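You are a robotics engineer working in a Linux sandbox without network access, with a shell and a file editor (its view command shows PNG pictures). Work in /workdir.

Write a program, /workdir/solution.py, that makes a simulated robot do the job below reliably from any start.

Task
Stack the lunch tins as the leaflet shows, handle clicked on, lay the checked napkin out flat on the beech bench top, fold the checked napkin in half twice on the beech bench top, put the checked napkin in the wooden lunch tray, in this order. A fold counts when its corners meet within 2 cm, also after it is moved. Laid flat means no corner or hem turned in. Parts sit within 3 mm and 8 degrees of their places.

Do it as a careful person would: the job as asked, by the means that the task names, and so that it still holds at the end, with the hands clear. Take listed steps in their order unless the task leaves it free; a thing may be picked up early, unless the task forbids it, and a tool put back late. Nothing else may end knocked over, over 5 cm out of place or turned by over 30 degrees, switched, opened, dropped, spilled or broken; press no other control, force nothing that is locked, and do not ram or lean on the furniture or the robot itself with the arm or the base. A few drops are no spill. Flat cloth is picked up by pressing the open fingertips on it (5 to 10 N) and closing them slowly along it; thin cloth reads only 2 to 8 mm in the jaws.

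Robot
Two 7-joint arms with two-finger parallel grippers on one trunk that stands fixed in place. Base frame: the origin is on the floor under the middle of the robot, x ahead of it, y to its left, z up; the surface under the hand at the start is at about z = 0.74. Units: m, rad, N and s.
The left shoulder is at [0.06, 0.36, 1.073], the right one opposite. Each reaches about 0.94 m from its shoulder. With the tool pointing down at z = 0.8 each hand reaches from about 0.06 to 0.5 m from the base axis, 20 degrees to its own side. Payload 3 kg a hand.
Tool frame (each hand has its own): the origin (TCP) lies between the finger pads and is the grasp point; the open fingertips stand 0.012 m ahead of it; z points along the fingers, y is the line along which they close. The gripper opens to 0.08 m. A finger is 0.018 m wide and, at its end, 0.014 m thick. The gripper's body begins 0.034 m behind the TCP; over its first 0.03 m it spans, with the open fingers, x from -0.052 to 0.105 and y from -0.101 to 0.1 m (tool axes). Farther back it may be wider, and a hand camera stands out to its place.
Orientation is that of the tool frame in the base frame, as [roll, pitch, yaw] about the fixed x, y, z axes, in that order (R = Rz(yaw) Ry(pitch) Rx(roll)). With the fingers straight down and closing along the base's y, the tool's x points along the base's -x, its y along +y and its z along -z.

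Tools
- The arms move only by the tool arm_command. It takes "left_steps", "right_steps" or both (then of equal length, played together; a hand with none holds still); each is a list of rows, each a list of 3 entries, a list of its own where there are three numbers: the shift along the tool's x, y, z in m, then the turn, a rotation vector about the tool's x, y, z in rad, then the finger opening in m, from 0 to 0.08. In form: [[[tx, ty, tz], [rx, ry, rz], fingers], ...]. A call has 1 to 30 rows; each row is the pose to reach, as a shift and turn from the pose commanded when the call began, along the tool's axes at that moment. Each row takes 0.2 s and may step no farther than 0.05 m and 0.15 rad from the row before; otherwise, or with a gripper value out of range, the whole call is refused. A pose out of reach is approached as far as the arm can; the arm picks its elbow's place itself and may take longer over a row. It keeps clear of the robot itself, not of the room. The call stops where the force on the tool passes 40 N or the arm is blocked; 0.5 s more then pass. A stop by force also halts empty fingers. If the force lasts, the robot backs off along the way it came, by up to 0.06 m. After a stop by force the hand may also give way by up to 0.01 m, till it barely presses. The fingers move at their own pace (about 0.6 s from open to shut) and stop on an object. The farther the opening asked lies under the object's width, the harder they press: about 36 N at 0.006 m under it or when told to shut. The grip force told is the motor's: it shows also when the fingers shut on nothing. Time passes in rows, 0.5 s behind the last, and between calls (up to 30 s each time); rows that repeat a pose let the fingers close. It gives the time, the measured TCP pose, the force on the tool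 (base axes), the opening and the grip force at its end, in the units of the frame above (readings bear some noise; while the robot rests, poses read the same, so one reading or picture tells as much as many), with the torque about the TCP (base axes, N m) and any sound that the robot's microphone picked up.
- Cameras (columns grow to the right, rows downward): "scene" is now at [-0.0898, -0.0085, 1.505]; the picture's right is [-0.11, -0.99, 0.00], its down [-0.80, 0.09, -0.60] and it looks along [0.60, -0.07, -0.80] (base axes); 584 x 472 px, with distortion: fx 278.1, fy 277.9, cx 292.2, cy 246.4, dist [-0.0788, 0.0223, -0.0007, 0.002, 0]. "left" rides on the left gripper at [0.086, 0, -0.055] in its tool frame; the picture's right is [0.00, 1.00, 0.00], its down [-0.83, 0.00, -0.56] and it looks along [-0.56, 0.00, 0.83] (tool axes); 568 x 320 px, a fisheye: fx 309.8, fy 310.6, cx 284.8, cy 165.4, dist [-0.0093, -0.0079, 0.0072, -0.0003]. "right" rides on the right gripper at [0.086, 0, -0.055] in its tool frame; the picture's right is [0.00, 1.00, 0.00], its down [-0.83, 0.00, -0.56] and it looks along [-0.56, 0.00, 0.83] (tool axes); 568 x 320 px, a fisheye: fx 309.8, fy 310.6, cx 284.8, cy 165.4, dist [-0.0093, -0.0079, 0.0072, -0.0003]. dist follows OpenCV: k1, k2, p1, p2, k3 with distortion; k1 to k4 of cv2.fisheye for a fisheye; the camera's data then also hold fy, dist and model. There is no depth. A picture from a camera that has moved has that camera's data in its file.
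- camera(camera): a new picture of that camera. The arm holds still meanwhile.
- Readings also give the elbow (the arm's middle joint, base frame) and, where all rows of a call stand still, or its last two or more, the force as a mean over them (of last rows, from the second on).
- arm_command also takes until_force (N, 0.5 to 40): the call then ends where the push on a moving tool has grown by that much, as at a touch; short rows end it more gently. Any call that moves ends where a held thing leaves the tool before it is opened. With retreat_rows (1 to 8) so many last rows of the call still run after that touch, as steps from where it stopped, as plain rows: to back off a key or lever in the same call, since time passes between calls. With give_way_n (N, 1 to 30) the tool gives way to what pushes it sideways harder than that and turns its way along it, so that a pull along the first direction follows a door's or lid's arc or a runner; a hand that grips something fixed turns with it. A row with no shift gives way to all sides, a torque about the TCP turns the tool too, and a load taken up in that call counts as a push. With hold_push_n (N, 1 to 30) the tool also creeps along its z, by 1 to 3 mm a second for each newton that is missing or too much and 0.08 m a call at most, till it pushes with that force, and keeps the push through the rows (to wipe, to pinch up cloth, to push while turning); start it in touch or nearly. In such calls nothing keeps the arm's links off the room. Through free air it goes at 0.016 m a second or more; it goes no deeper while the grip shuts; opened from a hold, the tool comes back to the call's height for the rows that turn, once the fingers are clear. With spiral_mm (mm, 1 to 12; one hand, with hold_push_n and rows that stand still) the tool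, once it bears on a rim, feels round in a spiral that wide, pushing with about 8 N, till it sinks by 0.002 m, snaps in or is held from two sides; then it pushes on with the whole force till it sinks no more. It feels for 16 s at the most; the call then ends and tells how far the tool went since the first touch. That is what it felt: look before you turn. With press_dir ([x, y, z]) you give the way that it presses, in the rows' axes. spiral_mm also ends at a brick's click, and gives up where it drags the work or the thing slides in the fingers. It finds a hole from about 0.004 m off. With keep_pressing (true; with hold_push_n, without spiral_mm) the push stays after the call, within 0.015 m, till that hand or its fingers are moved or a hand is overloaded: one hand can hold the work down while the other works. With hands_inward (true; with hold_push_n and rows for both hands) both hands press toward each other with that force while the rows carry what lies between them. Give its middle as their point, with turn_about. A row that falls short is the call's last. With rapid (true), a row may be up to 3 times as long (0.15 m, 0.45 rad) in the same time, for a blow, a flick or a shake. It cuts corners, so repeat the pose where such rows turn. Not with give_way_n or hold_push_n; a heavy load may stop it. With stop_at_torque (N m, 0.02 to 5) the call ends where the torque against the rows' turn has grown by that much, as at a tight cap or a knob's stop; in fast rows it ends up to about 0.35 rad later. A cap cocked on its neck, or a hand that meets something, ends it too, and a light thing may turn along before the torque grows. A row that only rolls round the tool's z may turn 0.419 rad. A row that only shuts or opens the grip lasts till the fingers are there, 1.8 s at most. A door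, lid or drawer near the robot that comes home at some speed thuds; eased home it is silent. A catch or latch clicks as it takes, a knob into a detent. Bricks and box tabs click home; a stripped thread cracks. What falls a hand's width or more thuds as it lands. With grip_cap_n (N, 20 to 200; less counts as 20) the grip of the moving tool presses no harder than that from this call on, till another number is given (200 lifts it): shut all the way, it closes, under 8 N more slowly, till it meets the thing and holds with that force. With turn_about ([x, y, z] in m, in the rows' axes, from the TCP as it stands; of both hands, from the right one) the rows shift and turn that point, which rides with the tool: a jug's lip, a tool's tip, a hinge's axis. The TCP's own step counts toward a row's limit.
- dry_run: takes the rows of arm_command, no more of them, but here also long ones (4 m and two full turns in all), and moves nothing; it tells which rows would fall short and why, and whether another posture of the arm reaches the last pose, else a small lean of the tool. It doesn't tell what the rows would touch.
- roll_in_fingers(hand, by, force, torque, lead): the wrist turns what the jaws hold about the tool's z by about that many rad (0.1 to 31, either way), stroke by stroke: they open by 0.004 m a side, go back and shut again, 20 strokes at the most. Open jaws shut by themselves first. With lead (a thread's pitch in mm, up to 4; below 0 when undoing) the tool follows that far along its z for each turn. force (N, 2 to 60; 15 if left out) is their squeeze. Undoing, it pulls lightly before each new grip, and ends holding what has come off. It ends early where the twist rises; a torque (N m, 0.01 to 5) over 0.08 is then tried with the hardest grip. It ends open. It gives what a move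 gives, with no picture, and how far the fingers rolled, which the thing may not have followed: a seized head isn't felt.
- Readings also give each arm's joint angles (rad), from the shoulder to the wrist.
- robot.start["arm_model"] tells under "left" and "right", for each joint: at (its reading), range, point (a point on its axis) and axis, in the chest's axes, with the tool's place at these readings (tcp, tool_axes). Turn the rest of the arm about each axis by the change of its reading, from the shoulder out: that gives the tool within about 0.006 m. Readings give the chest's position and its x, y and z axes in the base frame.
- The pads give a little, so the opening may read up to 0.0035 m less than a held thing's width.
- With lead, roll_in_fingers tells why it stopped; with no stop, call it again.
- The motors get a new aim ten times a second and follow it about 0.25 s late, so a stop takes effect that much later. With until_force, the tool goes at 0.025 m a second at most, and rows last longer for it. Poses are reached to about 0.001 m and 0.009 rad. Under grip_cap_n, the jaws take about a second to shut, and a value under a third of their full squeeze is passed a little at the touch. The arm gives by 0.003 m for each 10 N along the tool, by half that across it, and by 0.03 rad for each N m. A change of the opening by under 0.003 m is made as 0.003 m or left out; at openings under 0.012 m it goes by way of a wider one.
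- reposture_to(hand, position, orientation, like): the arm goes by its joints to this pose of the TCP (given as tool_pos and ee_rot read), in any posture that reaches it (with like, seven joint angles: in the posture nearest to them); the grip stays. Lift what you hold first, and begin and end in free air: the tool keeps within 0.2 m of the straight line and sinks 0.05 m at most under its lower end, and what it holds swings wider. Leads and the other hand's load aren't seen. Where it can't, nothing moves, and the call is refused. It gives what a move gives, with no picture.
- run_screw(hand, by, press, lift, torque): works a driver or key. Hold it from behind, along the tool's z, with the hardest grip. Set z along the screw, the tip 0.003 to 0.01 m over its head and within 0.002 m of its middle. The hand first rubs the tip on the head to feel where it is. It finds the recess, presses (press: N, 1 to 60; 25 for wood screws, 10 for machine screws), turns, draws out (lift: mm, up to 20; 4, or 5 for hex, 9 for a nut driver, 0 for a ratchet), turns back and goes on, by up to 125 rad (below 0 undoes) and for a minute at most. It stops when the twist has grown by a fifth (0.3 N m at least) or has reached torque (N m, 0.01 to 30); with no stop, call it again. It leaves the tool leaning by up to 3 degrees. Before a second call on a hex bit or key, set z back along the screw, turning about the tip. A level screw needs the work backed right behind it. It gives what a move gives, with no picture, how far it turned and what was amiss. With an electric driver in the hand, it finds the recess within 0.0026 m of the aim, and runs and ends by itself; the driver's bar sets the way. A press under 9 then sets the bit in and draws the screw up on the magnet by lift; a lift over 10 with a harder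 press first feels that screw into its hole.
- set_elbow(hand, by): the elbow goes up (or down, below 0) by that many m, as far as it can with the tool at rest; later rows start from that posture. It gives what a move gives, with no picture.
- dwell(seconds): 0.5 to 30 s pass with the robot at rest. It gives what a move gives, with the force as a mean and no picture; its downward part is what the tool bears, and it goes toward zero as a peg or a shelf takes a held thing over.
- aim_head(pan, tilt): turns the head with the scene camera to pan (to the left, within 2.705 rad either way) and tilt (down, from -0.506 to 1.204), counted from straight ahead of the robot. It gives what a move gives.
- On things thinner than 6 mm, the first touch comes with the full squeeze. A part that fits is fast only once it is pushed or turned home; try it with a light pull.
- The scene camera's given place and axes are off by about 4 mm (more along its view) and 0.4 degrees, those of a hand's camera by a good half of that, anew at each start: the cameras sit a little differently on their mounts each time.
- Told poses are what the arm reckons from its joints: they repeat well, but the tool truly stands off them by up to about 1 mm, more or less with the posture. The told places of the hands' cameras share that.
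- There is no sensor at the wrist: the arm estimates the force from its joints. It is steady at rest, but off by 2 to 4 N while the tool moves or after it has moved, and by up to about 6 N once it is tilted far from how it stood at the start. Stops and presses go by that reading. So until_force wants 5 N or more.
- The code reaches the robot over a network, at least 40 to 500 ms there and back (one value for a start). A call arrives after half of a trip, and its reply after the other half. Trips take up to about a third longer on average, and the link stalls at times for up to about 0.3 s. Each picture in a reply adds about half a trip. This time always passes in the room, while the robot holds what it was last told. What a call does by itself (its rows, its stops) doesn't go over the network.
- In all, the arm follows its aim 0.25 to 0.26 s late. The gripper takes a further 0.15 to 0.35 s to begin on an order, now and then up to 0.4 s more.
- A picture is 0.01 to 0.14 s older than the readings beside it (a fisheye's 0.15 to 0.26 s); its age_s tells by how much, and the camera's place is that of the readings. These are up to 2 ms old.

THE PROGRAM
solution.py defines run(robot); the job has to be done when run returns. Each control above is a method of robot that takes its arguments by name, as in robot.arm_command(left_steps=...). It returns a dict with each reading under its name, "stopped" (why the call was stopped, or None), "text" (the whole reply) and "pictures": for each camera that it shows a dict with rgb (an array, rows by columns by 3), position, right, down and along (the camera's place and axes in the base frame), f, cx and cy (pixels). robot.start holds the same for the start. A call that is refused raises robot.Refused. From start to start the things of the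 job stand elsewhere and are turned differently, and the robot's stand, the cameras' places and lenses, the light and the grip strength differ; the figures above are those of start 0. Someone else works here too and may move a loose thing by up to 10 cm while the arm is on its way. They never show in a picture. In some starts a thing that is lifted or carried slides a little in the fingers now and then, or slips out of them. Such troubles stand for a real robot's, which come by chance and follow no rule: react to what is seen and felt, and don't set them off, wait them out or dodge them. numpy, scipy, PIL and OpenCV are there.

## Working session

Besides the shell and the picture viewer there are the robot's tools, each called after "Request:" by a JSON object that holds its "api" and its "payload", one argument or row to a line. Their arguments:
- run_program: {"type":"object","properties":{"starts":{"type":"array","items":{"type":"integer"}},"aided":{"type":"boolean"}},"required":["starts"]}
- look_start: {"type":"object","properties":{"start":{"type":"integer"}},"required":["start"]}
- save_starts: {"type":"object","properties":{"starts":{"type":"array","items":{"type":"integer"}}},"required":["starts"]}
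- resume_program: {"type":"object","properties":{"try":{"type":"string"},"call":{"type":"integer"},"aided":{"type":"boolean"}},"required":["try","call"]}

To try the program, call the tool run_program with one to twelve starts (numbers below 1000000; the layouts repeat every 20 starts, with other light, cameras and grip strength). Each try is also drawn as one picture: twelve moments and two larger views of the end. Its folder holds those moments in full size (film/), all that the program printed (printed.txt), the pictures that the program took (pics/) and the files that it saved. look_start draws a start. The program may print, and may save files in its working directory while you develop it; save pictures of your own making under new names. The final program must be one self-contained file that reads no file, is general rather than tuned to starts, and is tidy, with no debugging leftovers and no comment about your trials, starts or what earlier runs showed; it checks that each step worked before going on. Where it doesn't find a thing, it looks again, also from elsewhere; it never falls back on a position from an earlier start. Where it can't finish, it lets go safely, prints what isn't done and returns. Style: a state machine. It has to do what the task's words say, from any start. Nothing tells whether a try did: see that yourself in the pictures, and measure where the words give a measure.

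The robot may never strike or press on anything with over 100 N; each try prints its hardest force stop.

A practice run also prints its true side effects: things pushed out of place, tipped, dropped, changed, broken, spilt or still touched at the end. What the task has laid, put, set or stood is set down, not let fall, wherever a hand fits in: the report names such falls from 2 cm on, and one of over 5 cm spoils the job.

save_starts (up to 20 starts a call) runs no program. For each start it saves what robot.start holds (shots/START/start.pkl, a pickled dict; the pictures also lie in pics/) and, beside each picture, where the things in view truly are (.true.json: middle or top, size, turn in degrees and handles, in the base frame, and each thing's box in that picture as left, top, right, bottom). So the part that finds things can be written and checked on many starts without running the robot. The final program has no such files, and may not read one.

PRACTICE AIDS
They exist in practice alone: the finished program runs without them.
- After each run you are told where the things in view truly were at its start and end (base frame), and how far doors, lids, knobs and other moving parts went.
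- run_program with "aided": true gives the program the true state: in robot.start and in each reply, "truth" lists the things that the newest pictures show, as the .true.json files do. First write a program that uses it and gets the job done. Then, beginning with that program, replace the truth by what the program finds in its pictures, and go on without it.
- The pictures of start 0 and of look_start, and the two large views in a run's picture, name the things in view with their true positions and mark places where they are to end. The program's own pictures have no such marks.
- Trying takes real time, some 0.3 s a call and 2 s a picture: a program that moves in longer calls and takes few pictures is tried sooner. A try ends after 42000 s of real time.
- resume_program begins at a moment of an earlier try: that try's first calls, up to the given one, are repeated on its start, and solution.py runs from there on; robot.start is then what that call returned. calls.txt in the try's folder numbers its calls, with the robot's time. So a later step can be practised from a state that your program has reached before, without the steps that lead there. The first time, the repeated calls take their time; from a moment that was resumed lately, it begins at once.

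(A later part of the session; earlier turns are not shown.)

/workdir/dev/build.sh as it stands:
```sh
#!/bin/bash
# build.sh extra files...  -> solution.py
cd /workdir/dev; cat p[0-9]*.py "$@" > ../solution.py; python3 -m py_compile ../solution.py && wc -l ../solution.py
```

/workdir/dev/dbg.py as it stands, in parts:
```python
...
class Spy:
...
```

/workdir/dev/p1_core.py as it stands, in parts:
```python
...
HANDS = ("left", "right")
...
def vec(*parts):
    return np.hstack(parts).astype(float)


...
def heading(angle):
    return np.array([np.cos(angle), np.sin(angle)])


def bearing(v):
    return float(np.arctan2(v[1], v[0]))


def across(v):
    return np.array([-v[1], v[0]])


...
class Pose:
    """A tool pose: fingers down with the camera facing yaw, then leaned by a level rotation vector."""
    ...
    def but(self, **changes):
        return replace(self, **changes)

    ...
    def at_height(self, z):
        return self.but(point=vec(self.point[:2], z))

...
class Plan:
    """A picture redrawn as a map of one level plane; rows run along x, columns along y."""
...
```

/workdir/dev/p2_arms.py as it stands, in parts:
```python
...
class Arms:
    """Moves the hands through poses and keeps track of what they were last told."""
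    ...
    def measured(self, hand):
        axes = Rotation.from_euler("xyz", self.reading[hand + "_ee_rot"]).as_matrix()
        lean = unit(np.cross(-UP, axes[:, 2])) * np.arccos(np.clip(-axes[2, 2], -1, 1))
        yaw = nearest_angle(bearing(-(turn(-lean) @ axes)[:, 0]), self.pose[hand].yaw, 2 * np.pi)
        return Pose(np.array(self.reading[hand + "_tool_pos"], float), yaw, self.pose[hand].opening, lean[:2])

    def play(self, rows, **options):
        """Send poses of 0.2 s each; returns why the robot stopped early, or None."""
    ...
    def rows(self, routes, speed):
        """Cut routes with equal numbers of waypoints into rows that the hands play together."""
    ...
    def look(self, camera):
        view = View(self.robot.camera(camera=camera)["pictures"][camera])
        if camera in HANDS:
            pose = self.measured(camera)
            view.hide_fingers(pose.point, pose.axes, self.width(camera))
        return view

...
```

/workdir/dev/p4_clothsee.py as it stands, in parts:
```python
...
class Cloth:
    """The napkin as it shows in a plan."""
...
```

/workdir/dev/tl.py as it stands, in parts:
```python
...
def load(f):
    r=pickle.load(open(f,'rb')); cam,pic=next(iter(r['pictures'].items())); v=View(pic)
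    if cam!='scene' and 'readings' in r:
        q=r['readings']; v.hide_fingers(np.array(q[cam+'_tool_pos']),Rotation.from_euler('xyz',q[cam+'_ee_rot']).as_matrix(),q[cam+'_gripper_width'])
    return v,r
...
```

View /workdir/dev/a.png

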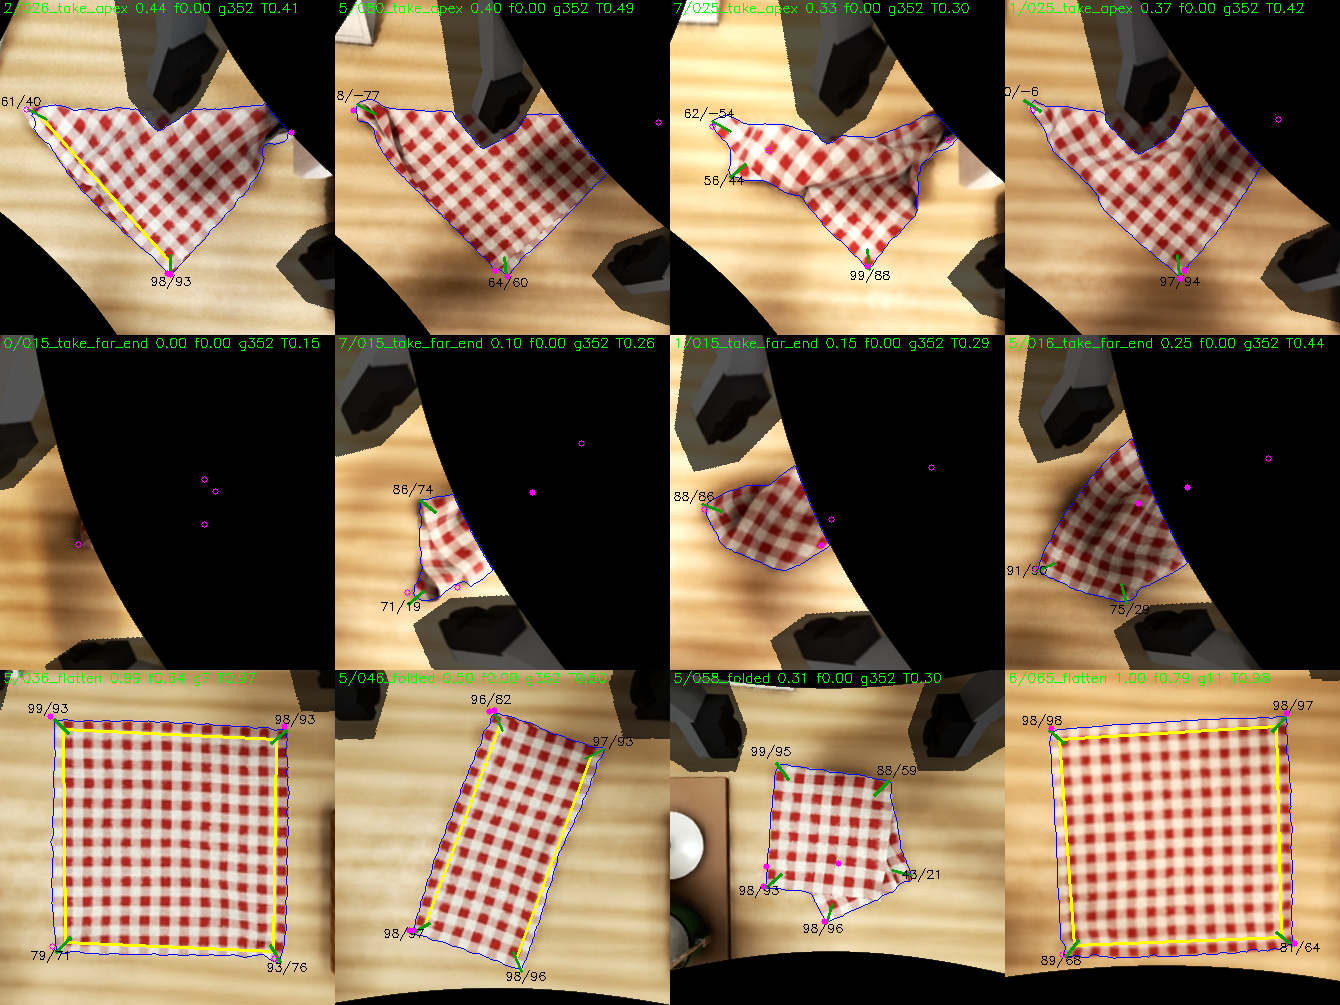

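```bash
cd /workdir && cat dev/x_lib.py; for r in 016 018; do echo == $r; sed -n '/^def run/,$p' runs/${r}_start3/solution.py | tail -40; cat runs/${r}_start3/log.txt runs/${r}_start3/printed.txt | cut -c1-200; done
```

```text
TOUCH = BENCH_Z + FINGERTIP
RUN = int(os.path.basename(os.getcwd()).split('_')[0]) if os.path.basename(os.getcwd())[:3].isdigit() else 0
class Lab:
    def __init__(s,robot):
        s.robot=Spy(robot); s.a=Arms(s.robot)
    def see(s,name,cam='scene'):
        s.a.look(cam); t=s.robot.truth['checked napkin']; c=np.array(t['own_corners'])
        log('%-9s t=%.0f open %.2f top %d'%(name,s.a.reading.get('t',0),t['lies_open'],t['top_z']*1000-741),str(np.int32(c*1000-[0,0,741]).tolist()).replace(' ',''),'w',[round(s.a.width(h)*1000,1) for h in HANDS])
        return c
    def pinch(s,grips,force=8,layers=1,lift=0.04,cap=25,keep=0):
        a=s.a
        grips={h:g.at_height(TOUCH+0.002*layers+0.001+0.009*np.hypot(*g.lean)) for h,g in grips.items()}
        a.follow({h:[g.shifted(z=0.08),g.shifted(z=0.03),g.shifted(z=0.011),g] for h,g in grips.items()},ease=3)
        t0=a.reading['t']
        st=a.play({h:[g]*4+[g.but(opening=0)] for h,g in grips.items()},hold_push_n=force,grip_cap_n=cap)
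        log('  pinch dt %.1f'%(a.reading['t']-t0),[(h,a.width(h),round(float(a.pose[h].point[2]),4),float(round(a.force(h)[2],1))) for h in grips])
        a.play(a.rows({h:[a.pose[h].shifted(z=0.015),a.pose[h].shifted(z=lift)] for h in grips},0.13))
        return all(a.width(h)>0.0012 for h in grips)
    def arc(s,ends,n=12,rise=0.36):
        a=s.a; route={}
        for h,e in ends.items():
            p=a.pose[h]; L=dist(p.point,e.point)
            route[h]=[p.toward(e,(1-np.cos(np.pi*k/n))/2).shifted(z=rise*L*np.sin(np.pi*k/n)) for k in range(1,n)]+[e]
        a.follow(route,ease=2)
    def tuck(s,hems,layers=1,gather=0.034,gap=0.006,force=8,lift=0.04,step=0.0012,asym=1.0,pitch=0):
        """hems: hand -> (point on hem, inward unit, yaw)"""
        a=s.a; G=gather+gap; th=step*layers/(G+0.009); grips={}
        for h,(p,n,yaw) in hems.items():
            grips[h]=Pose(vec(p+n*(G/2-gap),TOUCH+0.0015+step*layers/2+0.0005*layers+0.009*pitch),yaw,G,-th*across(n)).pitched(pitch)
        a.follow({h:[g.shifted(z=0.08),g.shifted(z=0.03),g.shifted(z=0.011),g] for h,g in grips.items()},ease=3)
        t0=a.reading['t']
        st=a.play({h:[g]*4+[g.but(opening=G*(1-k/5)).shifted(*hems[h][1]*asym*G/2*k/5) for k in (1,2,3,4,5,5,5,5)] for h,g in grips.items()},hold_push_n=force,grip_cap_n=25)
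        log('  tuck dt %.1f'%(a.reading['t']-t0),[(h,a.width(h),round(float(a.pose[h].point[2]),4),float(round(a.force(h)[2],1))) for h in grips])
        a.play(a.rows({h:[a.pose[h].shifted(z=0.015),a.pose[h].shifted(z=lift)] for h in grips},0.13))
        return all(a.width(h)>0.0012 for h in grips)
    def wipe(s,outs,slot=0.008,by=0.05):
        a=s.a; r={}
        for h,u in outs.items():
            p=a.pose[h].but(opening=slot); r[h]=[p]+[p.shifted(*u*by*k/4) for k in (1,2,3,4)]+[p.shifted(*u*(by+0.01),0.02),p.shifted(*u*(by+0.01),0.06),p.shifted(*u*(by+0.01),0.10)]
        a.follow(r,leeway=0.1)
    def lay(s,ends,way,length,extra=0.05,z=0.005,hang=0.02):
        """ends: hand -> final pose; the cloth hangs length below the hands"""
        a=s.a; r={}
        for h,e in ends.items():
            at=lambda back,up:e.at_height(TOUCH+z+up).shifted(*(-way*back))
            r[h]=[at(length+extra,length+hang),at(length+extra-0.03,length-0.035),at(length*0.55,length*0.42),at(0.035,0.022),at(0,0)]
        return r
    def letgo(s,hands,opening=0.03):
        a=s.a
        a.play({h:[a.pose[h].but(opening=opening)]*2 for h in hands})
        a.follow({h:[a.pose[h].shifted(z=0.03),a.pose[h].shifted(z=0.12)] for h in hands},leeway=0.1)
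    def ridge(s,mid,phi,sep,G,pitch,z=0.0):
        return {h:Pose(vec(mid+SIDE[h]*heading(phi)*sep/2,z),phi-np.pi*(h=='left'),G).pitched(pitch) for h in HANDS}
    def fold(s,mid,phi,sep,G,pitch,layers,mid2,phi2,way,name):
        a=s.a; grips=s.ridge(mid,phi,sep,G,pitch)
        a.follow({h:[grips[h].at_height(0.88).shifted(*SIDE[h]*heading(phi)*0.03)] for h in HANDS})
        ok=s.pinch(grips,layers=layers); c=s.see('lifted','left')
        if not ok: return None
        r=s.lay(s.ridge(mid2,phi2,sep,0,pitch),way,0.165)
        a.follow({h:[a.pose[h].at_height(0.935)] for h in HANDS})
        m0=mid; m1=(r['left'][0].point+r['right'][0].point)[:2]/2
        a.follow({h:[s.ridge(m0+(m1-m0)*k/6,phi+(phi2-phi)*k/6,sep,0,pitch,r[h][0].point[2])[h] for k in range(1,7)] for h in HANDS}); c=s.see('hang')
        a.follow({h:r[h][1:] for h in HANDS},ease=3); c=s.see('held','left')
        s.letgo(HANDS); return s.see(name,'right')
def spread(c): return round(max(dist(p[:2],q[:2]) for p in c for q in c)*1000)
xy=lambda v:np.array(v[:2])
== 016
def run(robot):
    L=Lab(robot); a=L.a; c=L.see('half','right'); xy=lambda v:np.array(v[:2])
    l=xy(c[0]+c[3])/2; r=xy(c[1]+c[2])/2; v=unit(l-r); n=across(v)*np.sign(-across(v)[0]); G=0.06
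    g=Pose(vec((l+r)/2+n*0.07,0),bearing(-n),G)
    a.go('right',g.at_height(0.86))
    ok=L.pinch({'right':g},layers=2); c=L.see('lifted','right')
    if not ok: return
    way=-v
    ends={'right':a.pose['right'].shifted(*way*0.09)}
    r=L.lay(ends,way,0.165)
    a.go('right',a.pose['right'].shifted(z=0.08),r['right'][0]); c=L.see('hang'); L.see('hang','right')
    a.go('right',*r['right'][1:],ease=3); c=L.see('held','right')
    L.letgo(['right']); c=L.see('fold2','right')
    log('spread',spread(c))
    mid=xy(a.pose['right'].point)
    a.go('right',viewpoint(vec(mid-way*0.09,BENCH_Z),0.25,0,0.1),leeway=0.1); c=L.see('over','right')
half      t=146 open 0.51 top 15 [[641,41,1],[658,-305,2],[654,-308,0],[641,44,0]] w [79.9, 79.6]
  pinch dt 4.6 [('right', 0.002, 0.7537, 5.9)]
lifted    t=157 open 0.41 top 74 [[629,16,1],[645,-268,1],[638,-287,0],[629,21,0]] w [79.9, 2.4]
hang      t=160 open 0.08 top 219 [[614,-3,23],[586,-46,27],[599,-42,13],[590,-17,9]] w [79.9, 2.4]
hang      t=160 open 0.08 top 219 [[614,-7,23],[587,-48,27],[599,-45,13],[590,-21,9]] w [79.9, 2.4]
held      t=164 open 0.24 top 39 [[643,-75,0],[589,-74,4],[620,-91,12],[603,-83,0]] w [79.9, 2.4]
fold2     t=168 open 0.25 top 25 [[633,-61,0],[584,-65,3],[615,-79,13],[602,-75,0]] w [79.9, 30.3]
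spread 49
over      t=170 open 0.25 top 25 [[633,-61,0],[584,-65,3],[615,-79,13],[602,-75,0]] w [79.9, 79.6]
== 018
def run(robot):
    L=Lab(robot); a=L.a; c=L.see('flat'); D=np.radians
    l=xy(c[0]+c[3])/2; r=xy(c[1]+c[2])/2
    phi2=D(25); way=-across(heading(phi2)); spine=np.array([0.52,-0.12])+way*0.08
    c=L.fold((l+r)/2,bearing(l-r),dist(l,r)-0.05,0.045,0,1,spine,phi2,way,'fold1')
    if c is None: return
    log('miss',dist(c[0],c[3]),dist(c[1],c[2]))
    l=xy(c[0]+c[3])/2; r=xy(c[1]+c[2])/2; n=across(unit(l-r)); n*=np.sign(n[1])
    a.follow({h:[L.ridge((l+r)/2,D(100),0.4,0.06,0.1,0.95)[h]] for h in HANDS}); L.see('between','right')
    phi2=D(115); way=across(heading(phi2)); spine=np.array([0.52,-0.12])+way*0.08
    c=L.fold((l+r)/2-n*0.083,bearing(n),0.125,0.06,0.2,2,spine,phi2,way,'fold2')
    if c is None: return
    log('spread',spread(c))
    a.follow({'left':[a.pose['left'].shifted(y=0.1,z=0.12),Pose(vec(0.47,0.33,1.08),-0.5)],'right':[a.pose['right'].shifted(z=0.05),viewpoint(vec(spine-way*0.09,BENCH_Z),0.25,0.4,0.1)]},leeway=0.1); c=L.see('over','right')
flat      t=115 open 0.98 top 9 [[736,50,0],[766,-296,0],[411,-315,4],[398,35,7]] w [79.9, 79.9]
  pinch dt 4.3 [('left', 0.002, 0.7538, 7.9), ('right', 0.002, 0.7534, 7.1)]
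lifted    t=130 open 0.83 top 55 [[706,49,0],[737,-297,0],[439,-317,0],[425,35,7]] w [2.0, 2.0]
hang      t=136 open 0.09 top 205 [[622,67,34],[302,-73,28],[295,-60,28],[617,85,30]] w [2.0, 2.0]
held      t=139 open 0.49 top 20 [[647,20,0],[325,-124,0],[323,-121,3],[647,23,9]] w [2.0, 2.0]
fold1     t=143 open 0.52 top 9 [[638,25,0],[325,-124,0],[323,-122,3],[637,29,9]] w [29.9, 29.9]
miss 0.0099 0.0041
between   t=147 open 0.52 top 9 [[638,25,0],[325,-124,0],[323,-122,3],[637,29,9]] w [59.8, 59.8]
  pinch dt 4.8 [('left', 0.0037, 0.7558, 9.2), ('right', 0.0031, 0.7555, 6.8)]
lifted    t=158 open 0.43 top 58 [[613,11,0],[348,-113,0],[347,-110,3],[613,14,9]] w [3.7, 3.1]
hang      t=162 open 0.06 top 203 [[620,10,23],[606,10,22],[596,9,25],[638,19,28]] w [3.7, 3.1]
held      t=167 open 0.25 top 20 [[560,-15,0],[557,-12,0],[549,-9,0],[558,-11,6]] w [4.1, 3.7]
fold2     t=172 open 0.26 top 16 [[560,-15,0],[557,-11,0],[549,-9,0],[559,-11,6]] w [29.9, 29.6]
spread 13
over      t=178 open 0.26 top 16 [[560,-15,0],[557,-11,0],[549,-9,0],[559,-11,6]] w [79.9, 79.9]
```

```bash
cd /workdir && sed -n 24,33p runs/021_start2/calls.txt; sed -n 78,84p runs/021_start5/calls.txt; cat > dev/x_r1.py <<'E'

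def run(robot):
    r=robot.start
    robot=Spy(robot)
    q=robot.r.dwell(seconds=0.5); robot.r.start.update(q); robot.last=q
    a=Arms(robot)
    for h in HANDS: a.pose[h]=a.pose[h].but(opening=0.0 if h=='right' else 0.08); print(h,a.pose[h],q[h+'_joint angles'],q[h+'_elbow'])
    v=a.look('left'); C=Cloth(Plan(v,vec(0.5,-0.215),0.2,0.742,0.0012)); way=vec(1,0); held=a.pose['right'].point[:2]
    apex=max(C.corners,key=lambda k:0.05*k.grade-k.tip@way); print(apex)
    hem = max((heading(bearing(apex.inward) + s * apex.angle / 2) for s in (-1, 1)), key=lambda w: w @ (held - apex.tip))
    g=Pose(vec(apex.tip+hem*0.016+across(hem)*0.0135,0.84),bearing(hem),0.04); print(g)
    for p in (g,g.at_height(0.787),g.at_height(0.768),g.at_height(0.758)):
        a.play(a.rows({'left':[p]},0.2)); print(a.reading['text'][:700]); print(a.measured('left').point)
E
dev/build.sh dbg.py x_r1.py
```

```text
24 58.1 s arm_command
25 60.6 s arm_command
26 60.9 s camera
27 62.7 s arm_command
28 65.3 s arm_command
29 70.8 s arm_command
30 72.1 s arm_command
31 73.6 s arm_command
32 77.7 s arm_command
33 78.0 s camera
78 198.8 s arm_command
79 201.5 s arm_command
80 201.8 s camera
81 203.6 s arm_command
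82 205.6 s arm_command
83 210.0 s arm_command
84 211.7 s arm_command
958 ../solution.py
```

Request:
{"api": "resume_program", "payload": {
  "try": "021_start2",
  "call": 25,
  "aided": true
}}

```text
start 2: the program ran to its end; ended at 67 s after 6 calls; force stops 0; side effects: lunch napkin is still touched; picture: runs/022_start2/film.png
truly, at the start (base frame, m): green lunch carrier middle [0.475, 0.181, 0.831], turned -91.0 degrees; yellow enamel tin middle [0.452, 0.345, 0.774], turned -91.0 degrees; red enamel tin middle [0.582, 0.343, 0.774], turned -91.0 degrees; white enamel lid middle [0.605, 0.179, 0.767], turned -91.0 degrees; wooden carrier handle middle [0.705, 0.379, 0.76], turned -100.0 degrees; checked napkin middle [0.599, -0.127, 0.767], its own corners [[0.626, -0.131, 0.741], [0.565, -0.235, 0.741], [0.661, -0.127, 0.769], [0.559, 0.03, 0.774]], 19% lying open; beech bench top top [0.73, -0.13, 0.74], turned -90.0 degrees; lunch tray top [0.516, -0.381, 0.745], turned -73.0 degrees; wooden lunch tray middle [0.516, -0.381, 0.755], turned -73.0 degrees; brown prep board middle [0.546, 0.262, 0.746], turned -91.0 degrees; lunch tins leaflet middle [0.883, 0.221, 0.873], turned -104.0 degrees
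truly, at the end (base frame, m): green lunch carrier middle [0.475, 0.181, 0.831], turned -91.0 degrees; yellow enamel tin middle [0.452, 0.345, 0.774], turned -91.0 degrees; red enamel tin middle [0.582, 0.343, 0.774], turned -91.0 degrees; white enamel lid middle [0.605, 0.179, 0.767], turned -91.0 degrees; checked napkin middle [0.624, -0.229, 0.75], its own corners [[0.464, -0.233, 0.741], [0.677, -0.415, 0.741], [0.465, -0.229, 0.741], [0.711, -0.017, 0.751]], 41% lying open; beech bench top top [0.73, -0.13, 0.74], turned -90.0 degrees; lunch tray top [0.52, -0.599, 0.745], turned -90.0 degrees; oblong dish middle [0.76, -0.56, 0.75], turned -90.0 degrees; wooden lunch tray middle [0.52, -0.599, 0.755], turned -90.0 degrees
m; short by 0.031 m and 0.07 rad)
right_tool_pos: [0.6813, -0.3841, 0.7575]
right_ee_rot: [3.14, -0.002, -1.574]
right_wrist_force: [-0.5, -0.7, 2.4]
right_moment: [0.3, 0.12, 0.11]
right_gripper_width: 0.0114
right_grip_force: 22.3
right_joint angles: [0.003, 0.723, -0.04, 1.895, 0.049, 0.5
[ 0.5086 -0.2009  0.9607]
t: 64.9
left_tool_pos: [0.5001, -0.193, 0.909]
left_ee_rot: [-3.103, -0.229, 2.255]
left_wrist_force: [0.6, 0.7, 1.7]
left_moment: [-0.26, -0.11, -0.05]
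left_gripper_width: 0.0403
left_grip_force: 0.1
left_joint angles: [0.735, 0.833, 0.232, 1.213, -0.129, 1.34, 0.075]
left_elbow: [0.2609, 0.1529, 1.2262]
right_tool_pos: [0.6813, -0.384, 0.7576]
right_ee_rot: [3.14, -0.002, -1.574]
right_wrist_force: [-0.5, -0.8, 2.4]
right_moment: [0.29, 0.12, 0.09]
right_gripper_width: 0.0114
right_grip_force: 22.2
right_joint angles: [0.003, 0.723, -0.04, 1.895, 0.049, 0.527, -1.639]
right_elbow: [0.3309, -0.362, 1.2561]
left joints allow a turn about the tool's z of: [0.698, -0.873]
chest position: [-0.0
[ 0.5001 -0.193   0.909 ]
t: 65.8
left_tool_pos: [0.4961, -0.1907, 0.8905]
left_ee_rot: [-3.103, -0.227, 2.255]
left_wrist_force: [0.0, 0.2, 0.6]
left_moment: [-0.25, -0.16, -0.1]
left_gripper_width: 0.0403
left_grip_force: 0.1
left_joint angles: [0.733, 0.838, 0.23, 1.257, -0.133, 1.293, 0.077]
left_elbow: [0.2621, 0.1531, 1.2253]
right_tool_pos: [0.6813, -0.3841, 0.7576]
right_ee_rot: [3.14, -0.002, -1.574]
right_wrist_force: [-0.7, -0.3, 2.5]
right_moment: [0.19, 0.06, 0.08]
right_gripper_width: 0.0114
right_grip_force: 22.1
right_joint angles: [0.003, 0.723, -0.04, 1.895, 0.049, 0.527, -1.639]
right_elbow: [0.3309, -0.362, 1.2561]
left joints allow a turn about the tool's z of: [0.698, -1.047]
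chest position: [-0
[ 0.4961 -0.1907  0.8905]
t: 66.7
left_tool_pos: [0.494, -0.189, 0.8801]
left_ee_rot: [-3.102, -0.229, 2.255]
left_wrist_force: [0.2, 0.1, 0.9]
left_moment: [-0.23, -0.13, -0.04]
left_gripper_width: 0.0403
left_grip_force: 0.2
left_joint angles: [0.733, 0.841, 0.23, 1.276, -0.133, 1.271, 0.079]
left_elbow: [0.2618, 0.153, 1.2239]
right_tool_pos: [0.6813, -0.384, 0.7575]
right_ee_rot: [3.138, -0.002, -1.574]
right_wrist_force: [-0.6, -0.4, 2.5]
right_moment: [0.19, 0.08, 0.07]
right_gripper_width: 0.0114
right_grip_force: 22.4
right_joint angles: [0.003, 0.723, -0.04, 1.895, 0.049, 0.527, -1.639]
right_elbow: [0.3309, -0.362, 1.2561]
left joints allow a turn about the tool's z of: [0.698, -1.047]
chest position: [0.00
[ 0.494  -0.189   0.8801]
```

```bash
cd /workdir
head -c 1900 runs/022_start2/printed.txt; cat runs/022_start2/log.txt
```

```text
left Pose(point=array([ 0.5087, -0.2009,  0.9619]), yaw=-0.8820789088560366, opening=0.08, lean=array([0.15057397, 0.17434746])) [0.747, 0.841, 0.234, 1.061, -0.126, 1.482, 0.068] [0.259, 0.1501, 1.2239]
right Pose(point=array([ 0.6813, -0.384 ,  0.7575]), yaw=1.5695890609311416, opening=0.0, lean=array([-0.00199567,  0.00359506])) [0.003, 0.723, -0.04, 1.895, 0.049, 0.527, -1.639] [0.3309, -0.362, 1.2561]
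Corner(tip=array([ 0.4616735 , -0.23332529]), inward=array([0.99994817, 0.01018116]), angle=np.float64(1.530711772532304), flaw=np.float64(0.0009252203361852942), match=np.float64(0.9865274519759148))
Pose(point=array([ 0.48257705, -0.2344619 ,  0.84      ]), yaw=-0.7551745484792627, opening=0.04, lean=(0.0, 0.0))
t: 63.7
left_tool_pos: [0.5086, -0.2009, 0.9607]
left_ee_rot: [-3.102, -0.227, 2.255]
left_wrist_force: [1.6, 0.8, 1.1]
left_moment: [-0.18, -0.08, 0.1]
left_gripper_width: 0.041
left_grip_force: 0.2
left_joint angles: [0.747, 0.841, 0.234, 1.063, -0.126, 1.48, 0.068]
left_elbow: [0.259, 0.1501, 1.2239]
left hand out of reach, approached as far as the arm can: row 1 (row 1: the arm would meet the other arm; short by 0.031 m and 0.07 rad)
right_tool_pos: [0.6813, -0.3841, 0.7575]
right_ee_rot: [3.14, -0.002, -1.574]
right_wrist_force: [-0.5, -0.7, 2.4]
right_moment: [0.3, 0.12, 0.11]
right_gripper_width: 0.0114
right_grip_force: 22.3
right_joint angles: [0.003, 0.723, -0.04, 1.895, 0.049, 0.5
[ 0.5086 -0.2009  0.9607]
t: 64.9
left_tool_pos: [0.5001, -0.193, 0.909]
left_ee_rot: [-3.103, -0.229, 2.255]
left_wrist_force: [0.6, 0.7, 1.7]
left_moment: [-0.26, -0.11, -0.05]
left_gripper_width: 0.0403
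left_grip_force: 0.1
left_joint angles: [0.735, 0.833, 0.232, 1.213, -0.129, 1.34, 0.075]
left_elbow: [0.2609, 0.1529, 1.2262]
right_tool_pos: [0.6813, -0.384, 0.7576]
right_ee_rot: [3.14, -0.002, -1.574]
right_wrist_force: [-0.5, -0.8, 2.4]
right_moment: [0.29, 0.12cat: runs/022_start2/log.txt: No such file or directory
```

```bash
cd /workdir && cat dev/t_plan.py && python - <<'E'
import json,glob
for s in range(20):
    T={}
    for j in glob.glob('shots/%d/pics/*.true.json'%s):
        for th in json.load(open(j))['things']: T[th['name']]=th
    print(s,T['beech bench top']['top'][:2],T['green lunch carrier']['centre'][:2],round(T['green lunch carrier']['yaw']),T['wooden lunch tray']['centre'][:2],round(T['wooden lunch tray']['yaw']))
E
```

```text
import sys,json,glob,time; sys.path.insert(0,'/workdir')
from solution import *
import solution
for s in range(20):
    T={x['name']:x for x in json.load(open(glob.glob('/workdir/shots/%d/pics/*scene.true.json'%s)[0]))['things']}
    room=true_room(T); room.tray=Square(vec(room.near+0.185,room.right+0.135),0.0,TRAY_HALF); N=Napkin(None,room); t0=time.time()
    out=[]
    def show(l,w): out.append('(%d,%d,%d,%+d g%d e%d)'%(*(l.middle-N.site)*1000,np.degrees(l.angle),l.side,room.floor_gap(l.footprint(w))*1000,min(room.ease(p) for p in l.stations())*1000))
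    ang=np.pi/2+np.clip(-0.1-N.site[1],0,0.2)
    show(N.plan_lay(Lay(N.site-(0.01,0),np.pi/2,-1,0.42,0.235),0.37,[-1]),0.37)
    for sd in (1,-1): show(N.plan_lay(Lay(N.site,ang,sd,0.316,0.33,extra=0.06),NAPKIN,[sd]),NAPKIN)
    show(N.plan_lay(Lay(N.site,np.radians(160),1,0.3,0.165),NAPKIN,[1,-1],0.2),NAPKIN)
    l=N.plan_lay(Lay(N.site+(0,0.15),np.radians(85),1,CLOSE_SPAN,0.165,CLOSE_PITCH),NAPKIN/2,[1,-1],0.2); show(l,NAPKIN/2)
    N.last_lay=l; N.quad=rectangle(l.middle,l.angle,0.176,0.176)[::6]; g=N.tray_place()
    out.append('tray %s g%d/%d e%d'%(np.round(g.centre,2),room.floor_gap(g.rim(),False)*1000,g.gap(N.quad).min()*1000,min(room.ease(p) for p in N.tray_lay(g).stations())*1000))
    print(s,np.round(N.site,2),*out,'%.1fs'%(time.time()-t0))
0 [0.63, -0.08] [0.414, 0.235] -83 [0.397, -0.402] -100
1 [0.68, -0.03] [0.41, 0.26] -91 [0.461, -0.307] -91
2 [0.73, -0.13] [0.475, 0.181] -91 [0.516, -0.381] -73
3 [0.68, -0.03] [0.406, 0.277] -100 [0.459, -0.394] -98
4 [0.68, -0.13] [0.425, 0.158] -90 [0.456, -0.398] -103
5 [0.68, -0.08] [0.426, 0.211] -89 [0.482, -0.365] -80
6 [0.68, 0.02] [0.408, 0.322] -96 [0.46, -0.256] -106
7 [0.68, -0.13] [0.422, 0.166] -94 [0.44, -0.491] -82
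8 [0.73, -0.13] [0.478, 0.193] -96 [0.497, -0.469] -92
9 [0.73, -0.13] [0.504, 0.162] -74 [0.511, -0.401] -96
10 [0.58, -0.03] [0.339, 0.278] -87 [0.359, -0.342] -98
11 [0.63, -0.08] [0.381, 0.25] -92 [0.439, -0.404] -75
12 [0.73, -0.08] [0.491, 0.247] -89 [0.531, -0.352] -64
13 [0.63, -0.08] [0.367, 0.26] -93 [0.4, -0.443] -86
14 [0.68, -0.03] [0.425, 0.258] -90 [0.459, -0.387] -98
15 [0.63, 0.02] [0.38, 0.333] -92 [0.432, -0.259] -76
16 [0.73, -0.13] [0.47, 0.163] -89 [0.524, -0.388] -66
17 [0.73, -0.08] [0.475, 0.208] -90 [0.522, -0.345] -65
18 [0.63, -0.18] [0.38, 0.133] -99 [0.387, -0.536] -95
19 [0.68, -0.03] [0.45, 0.27] -77 [0.467, -0.34] -109
```

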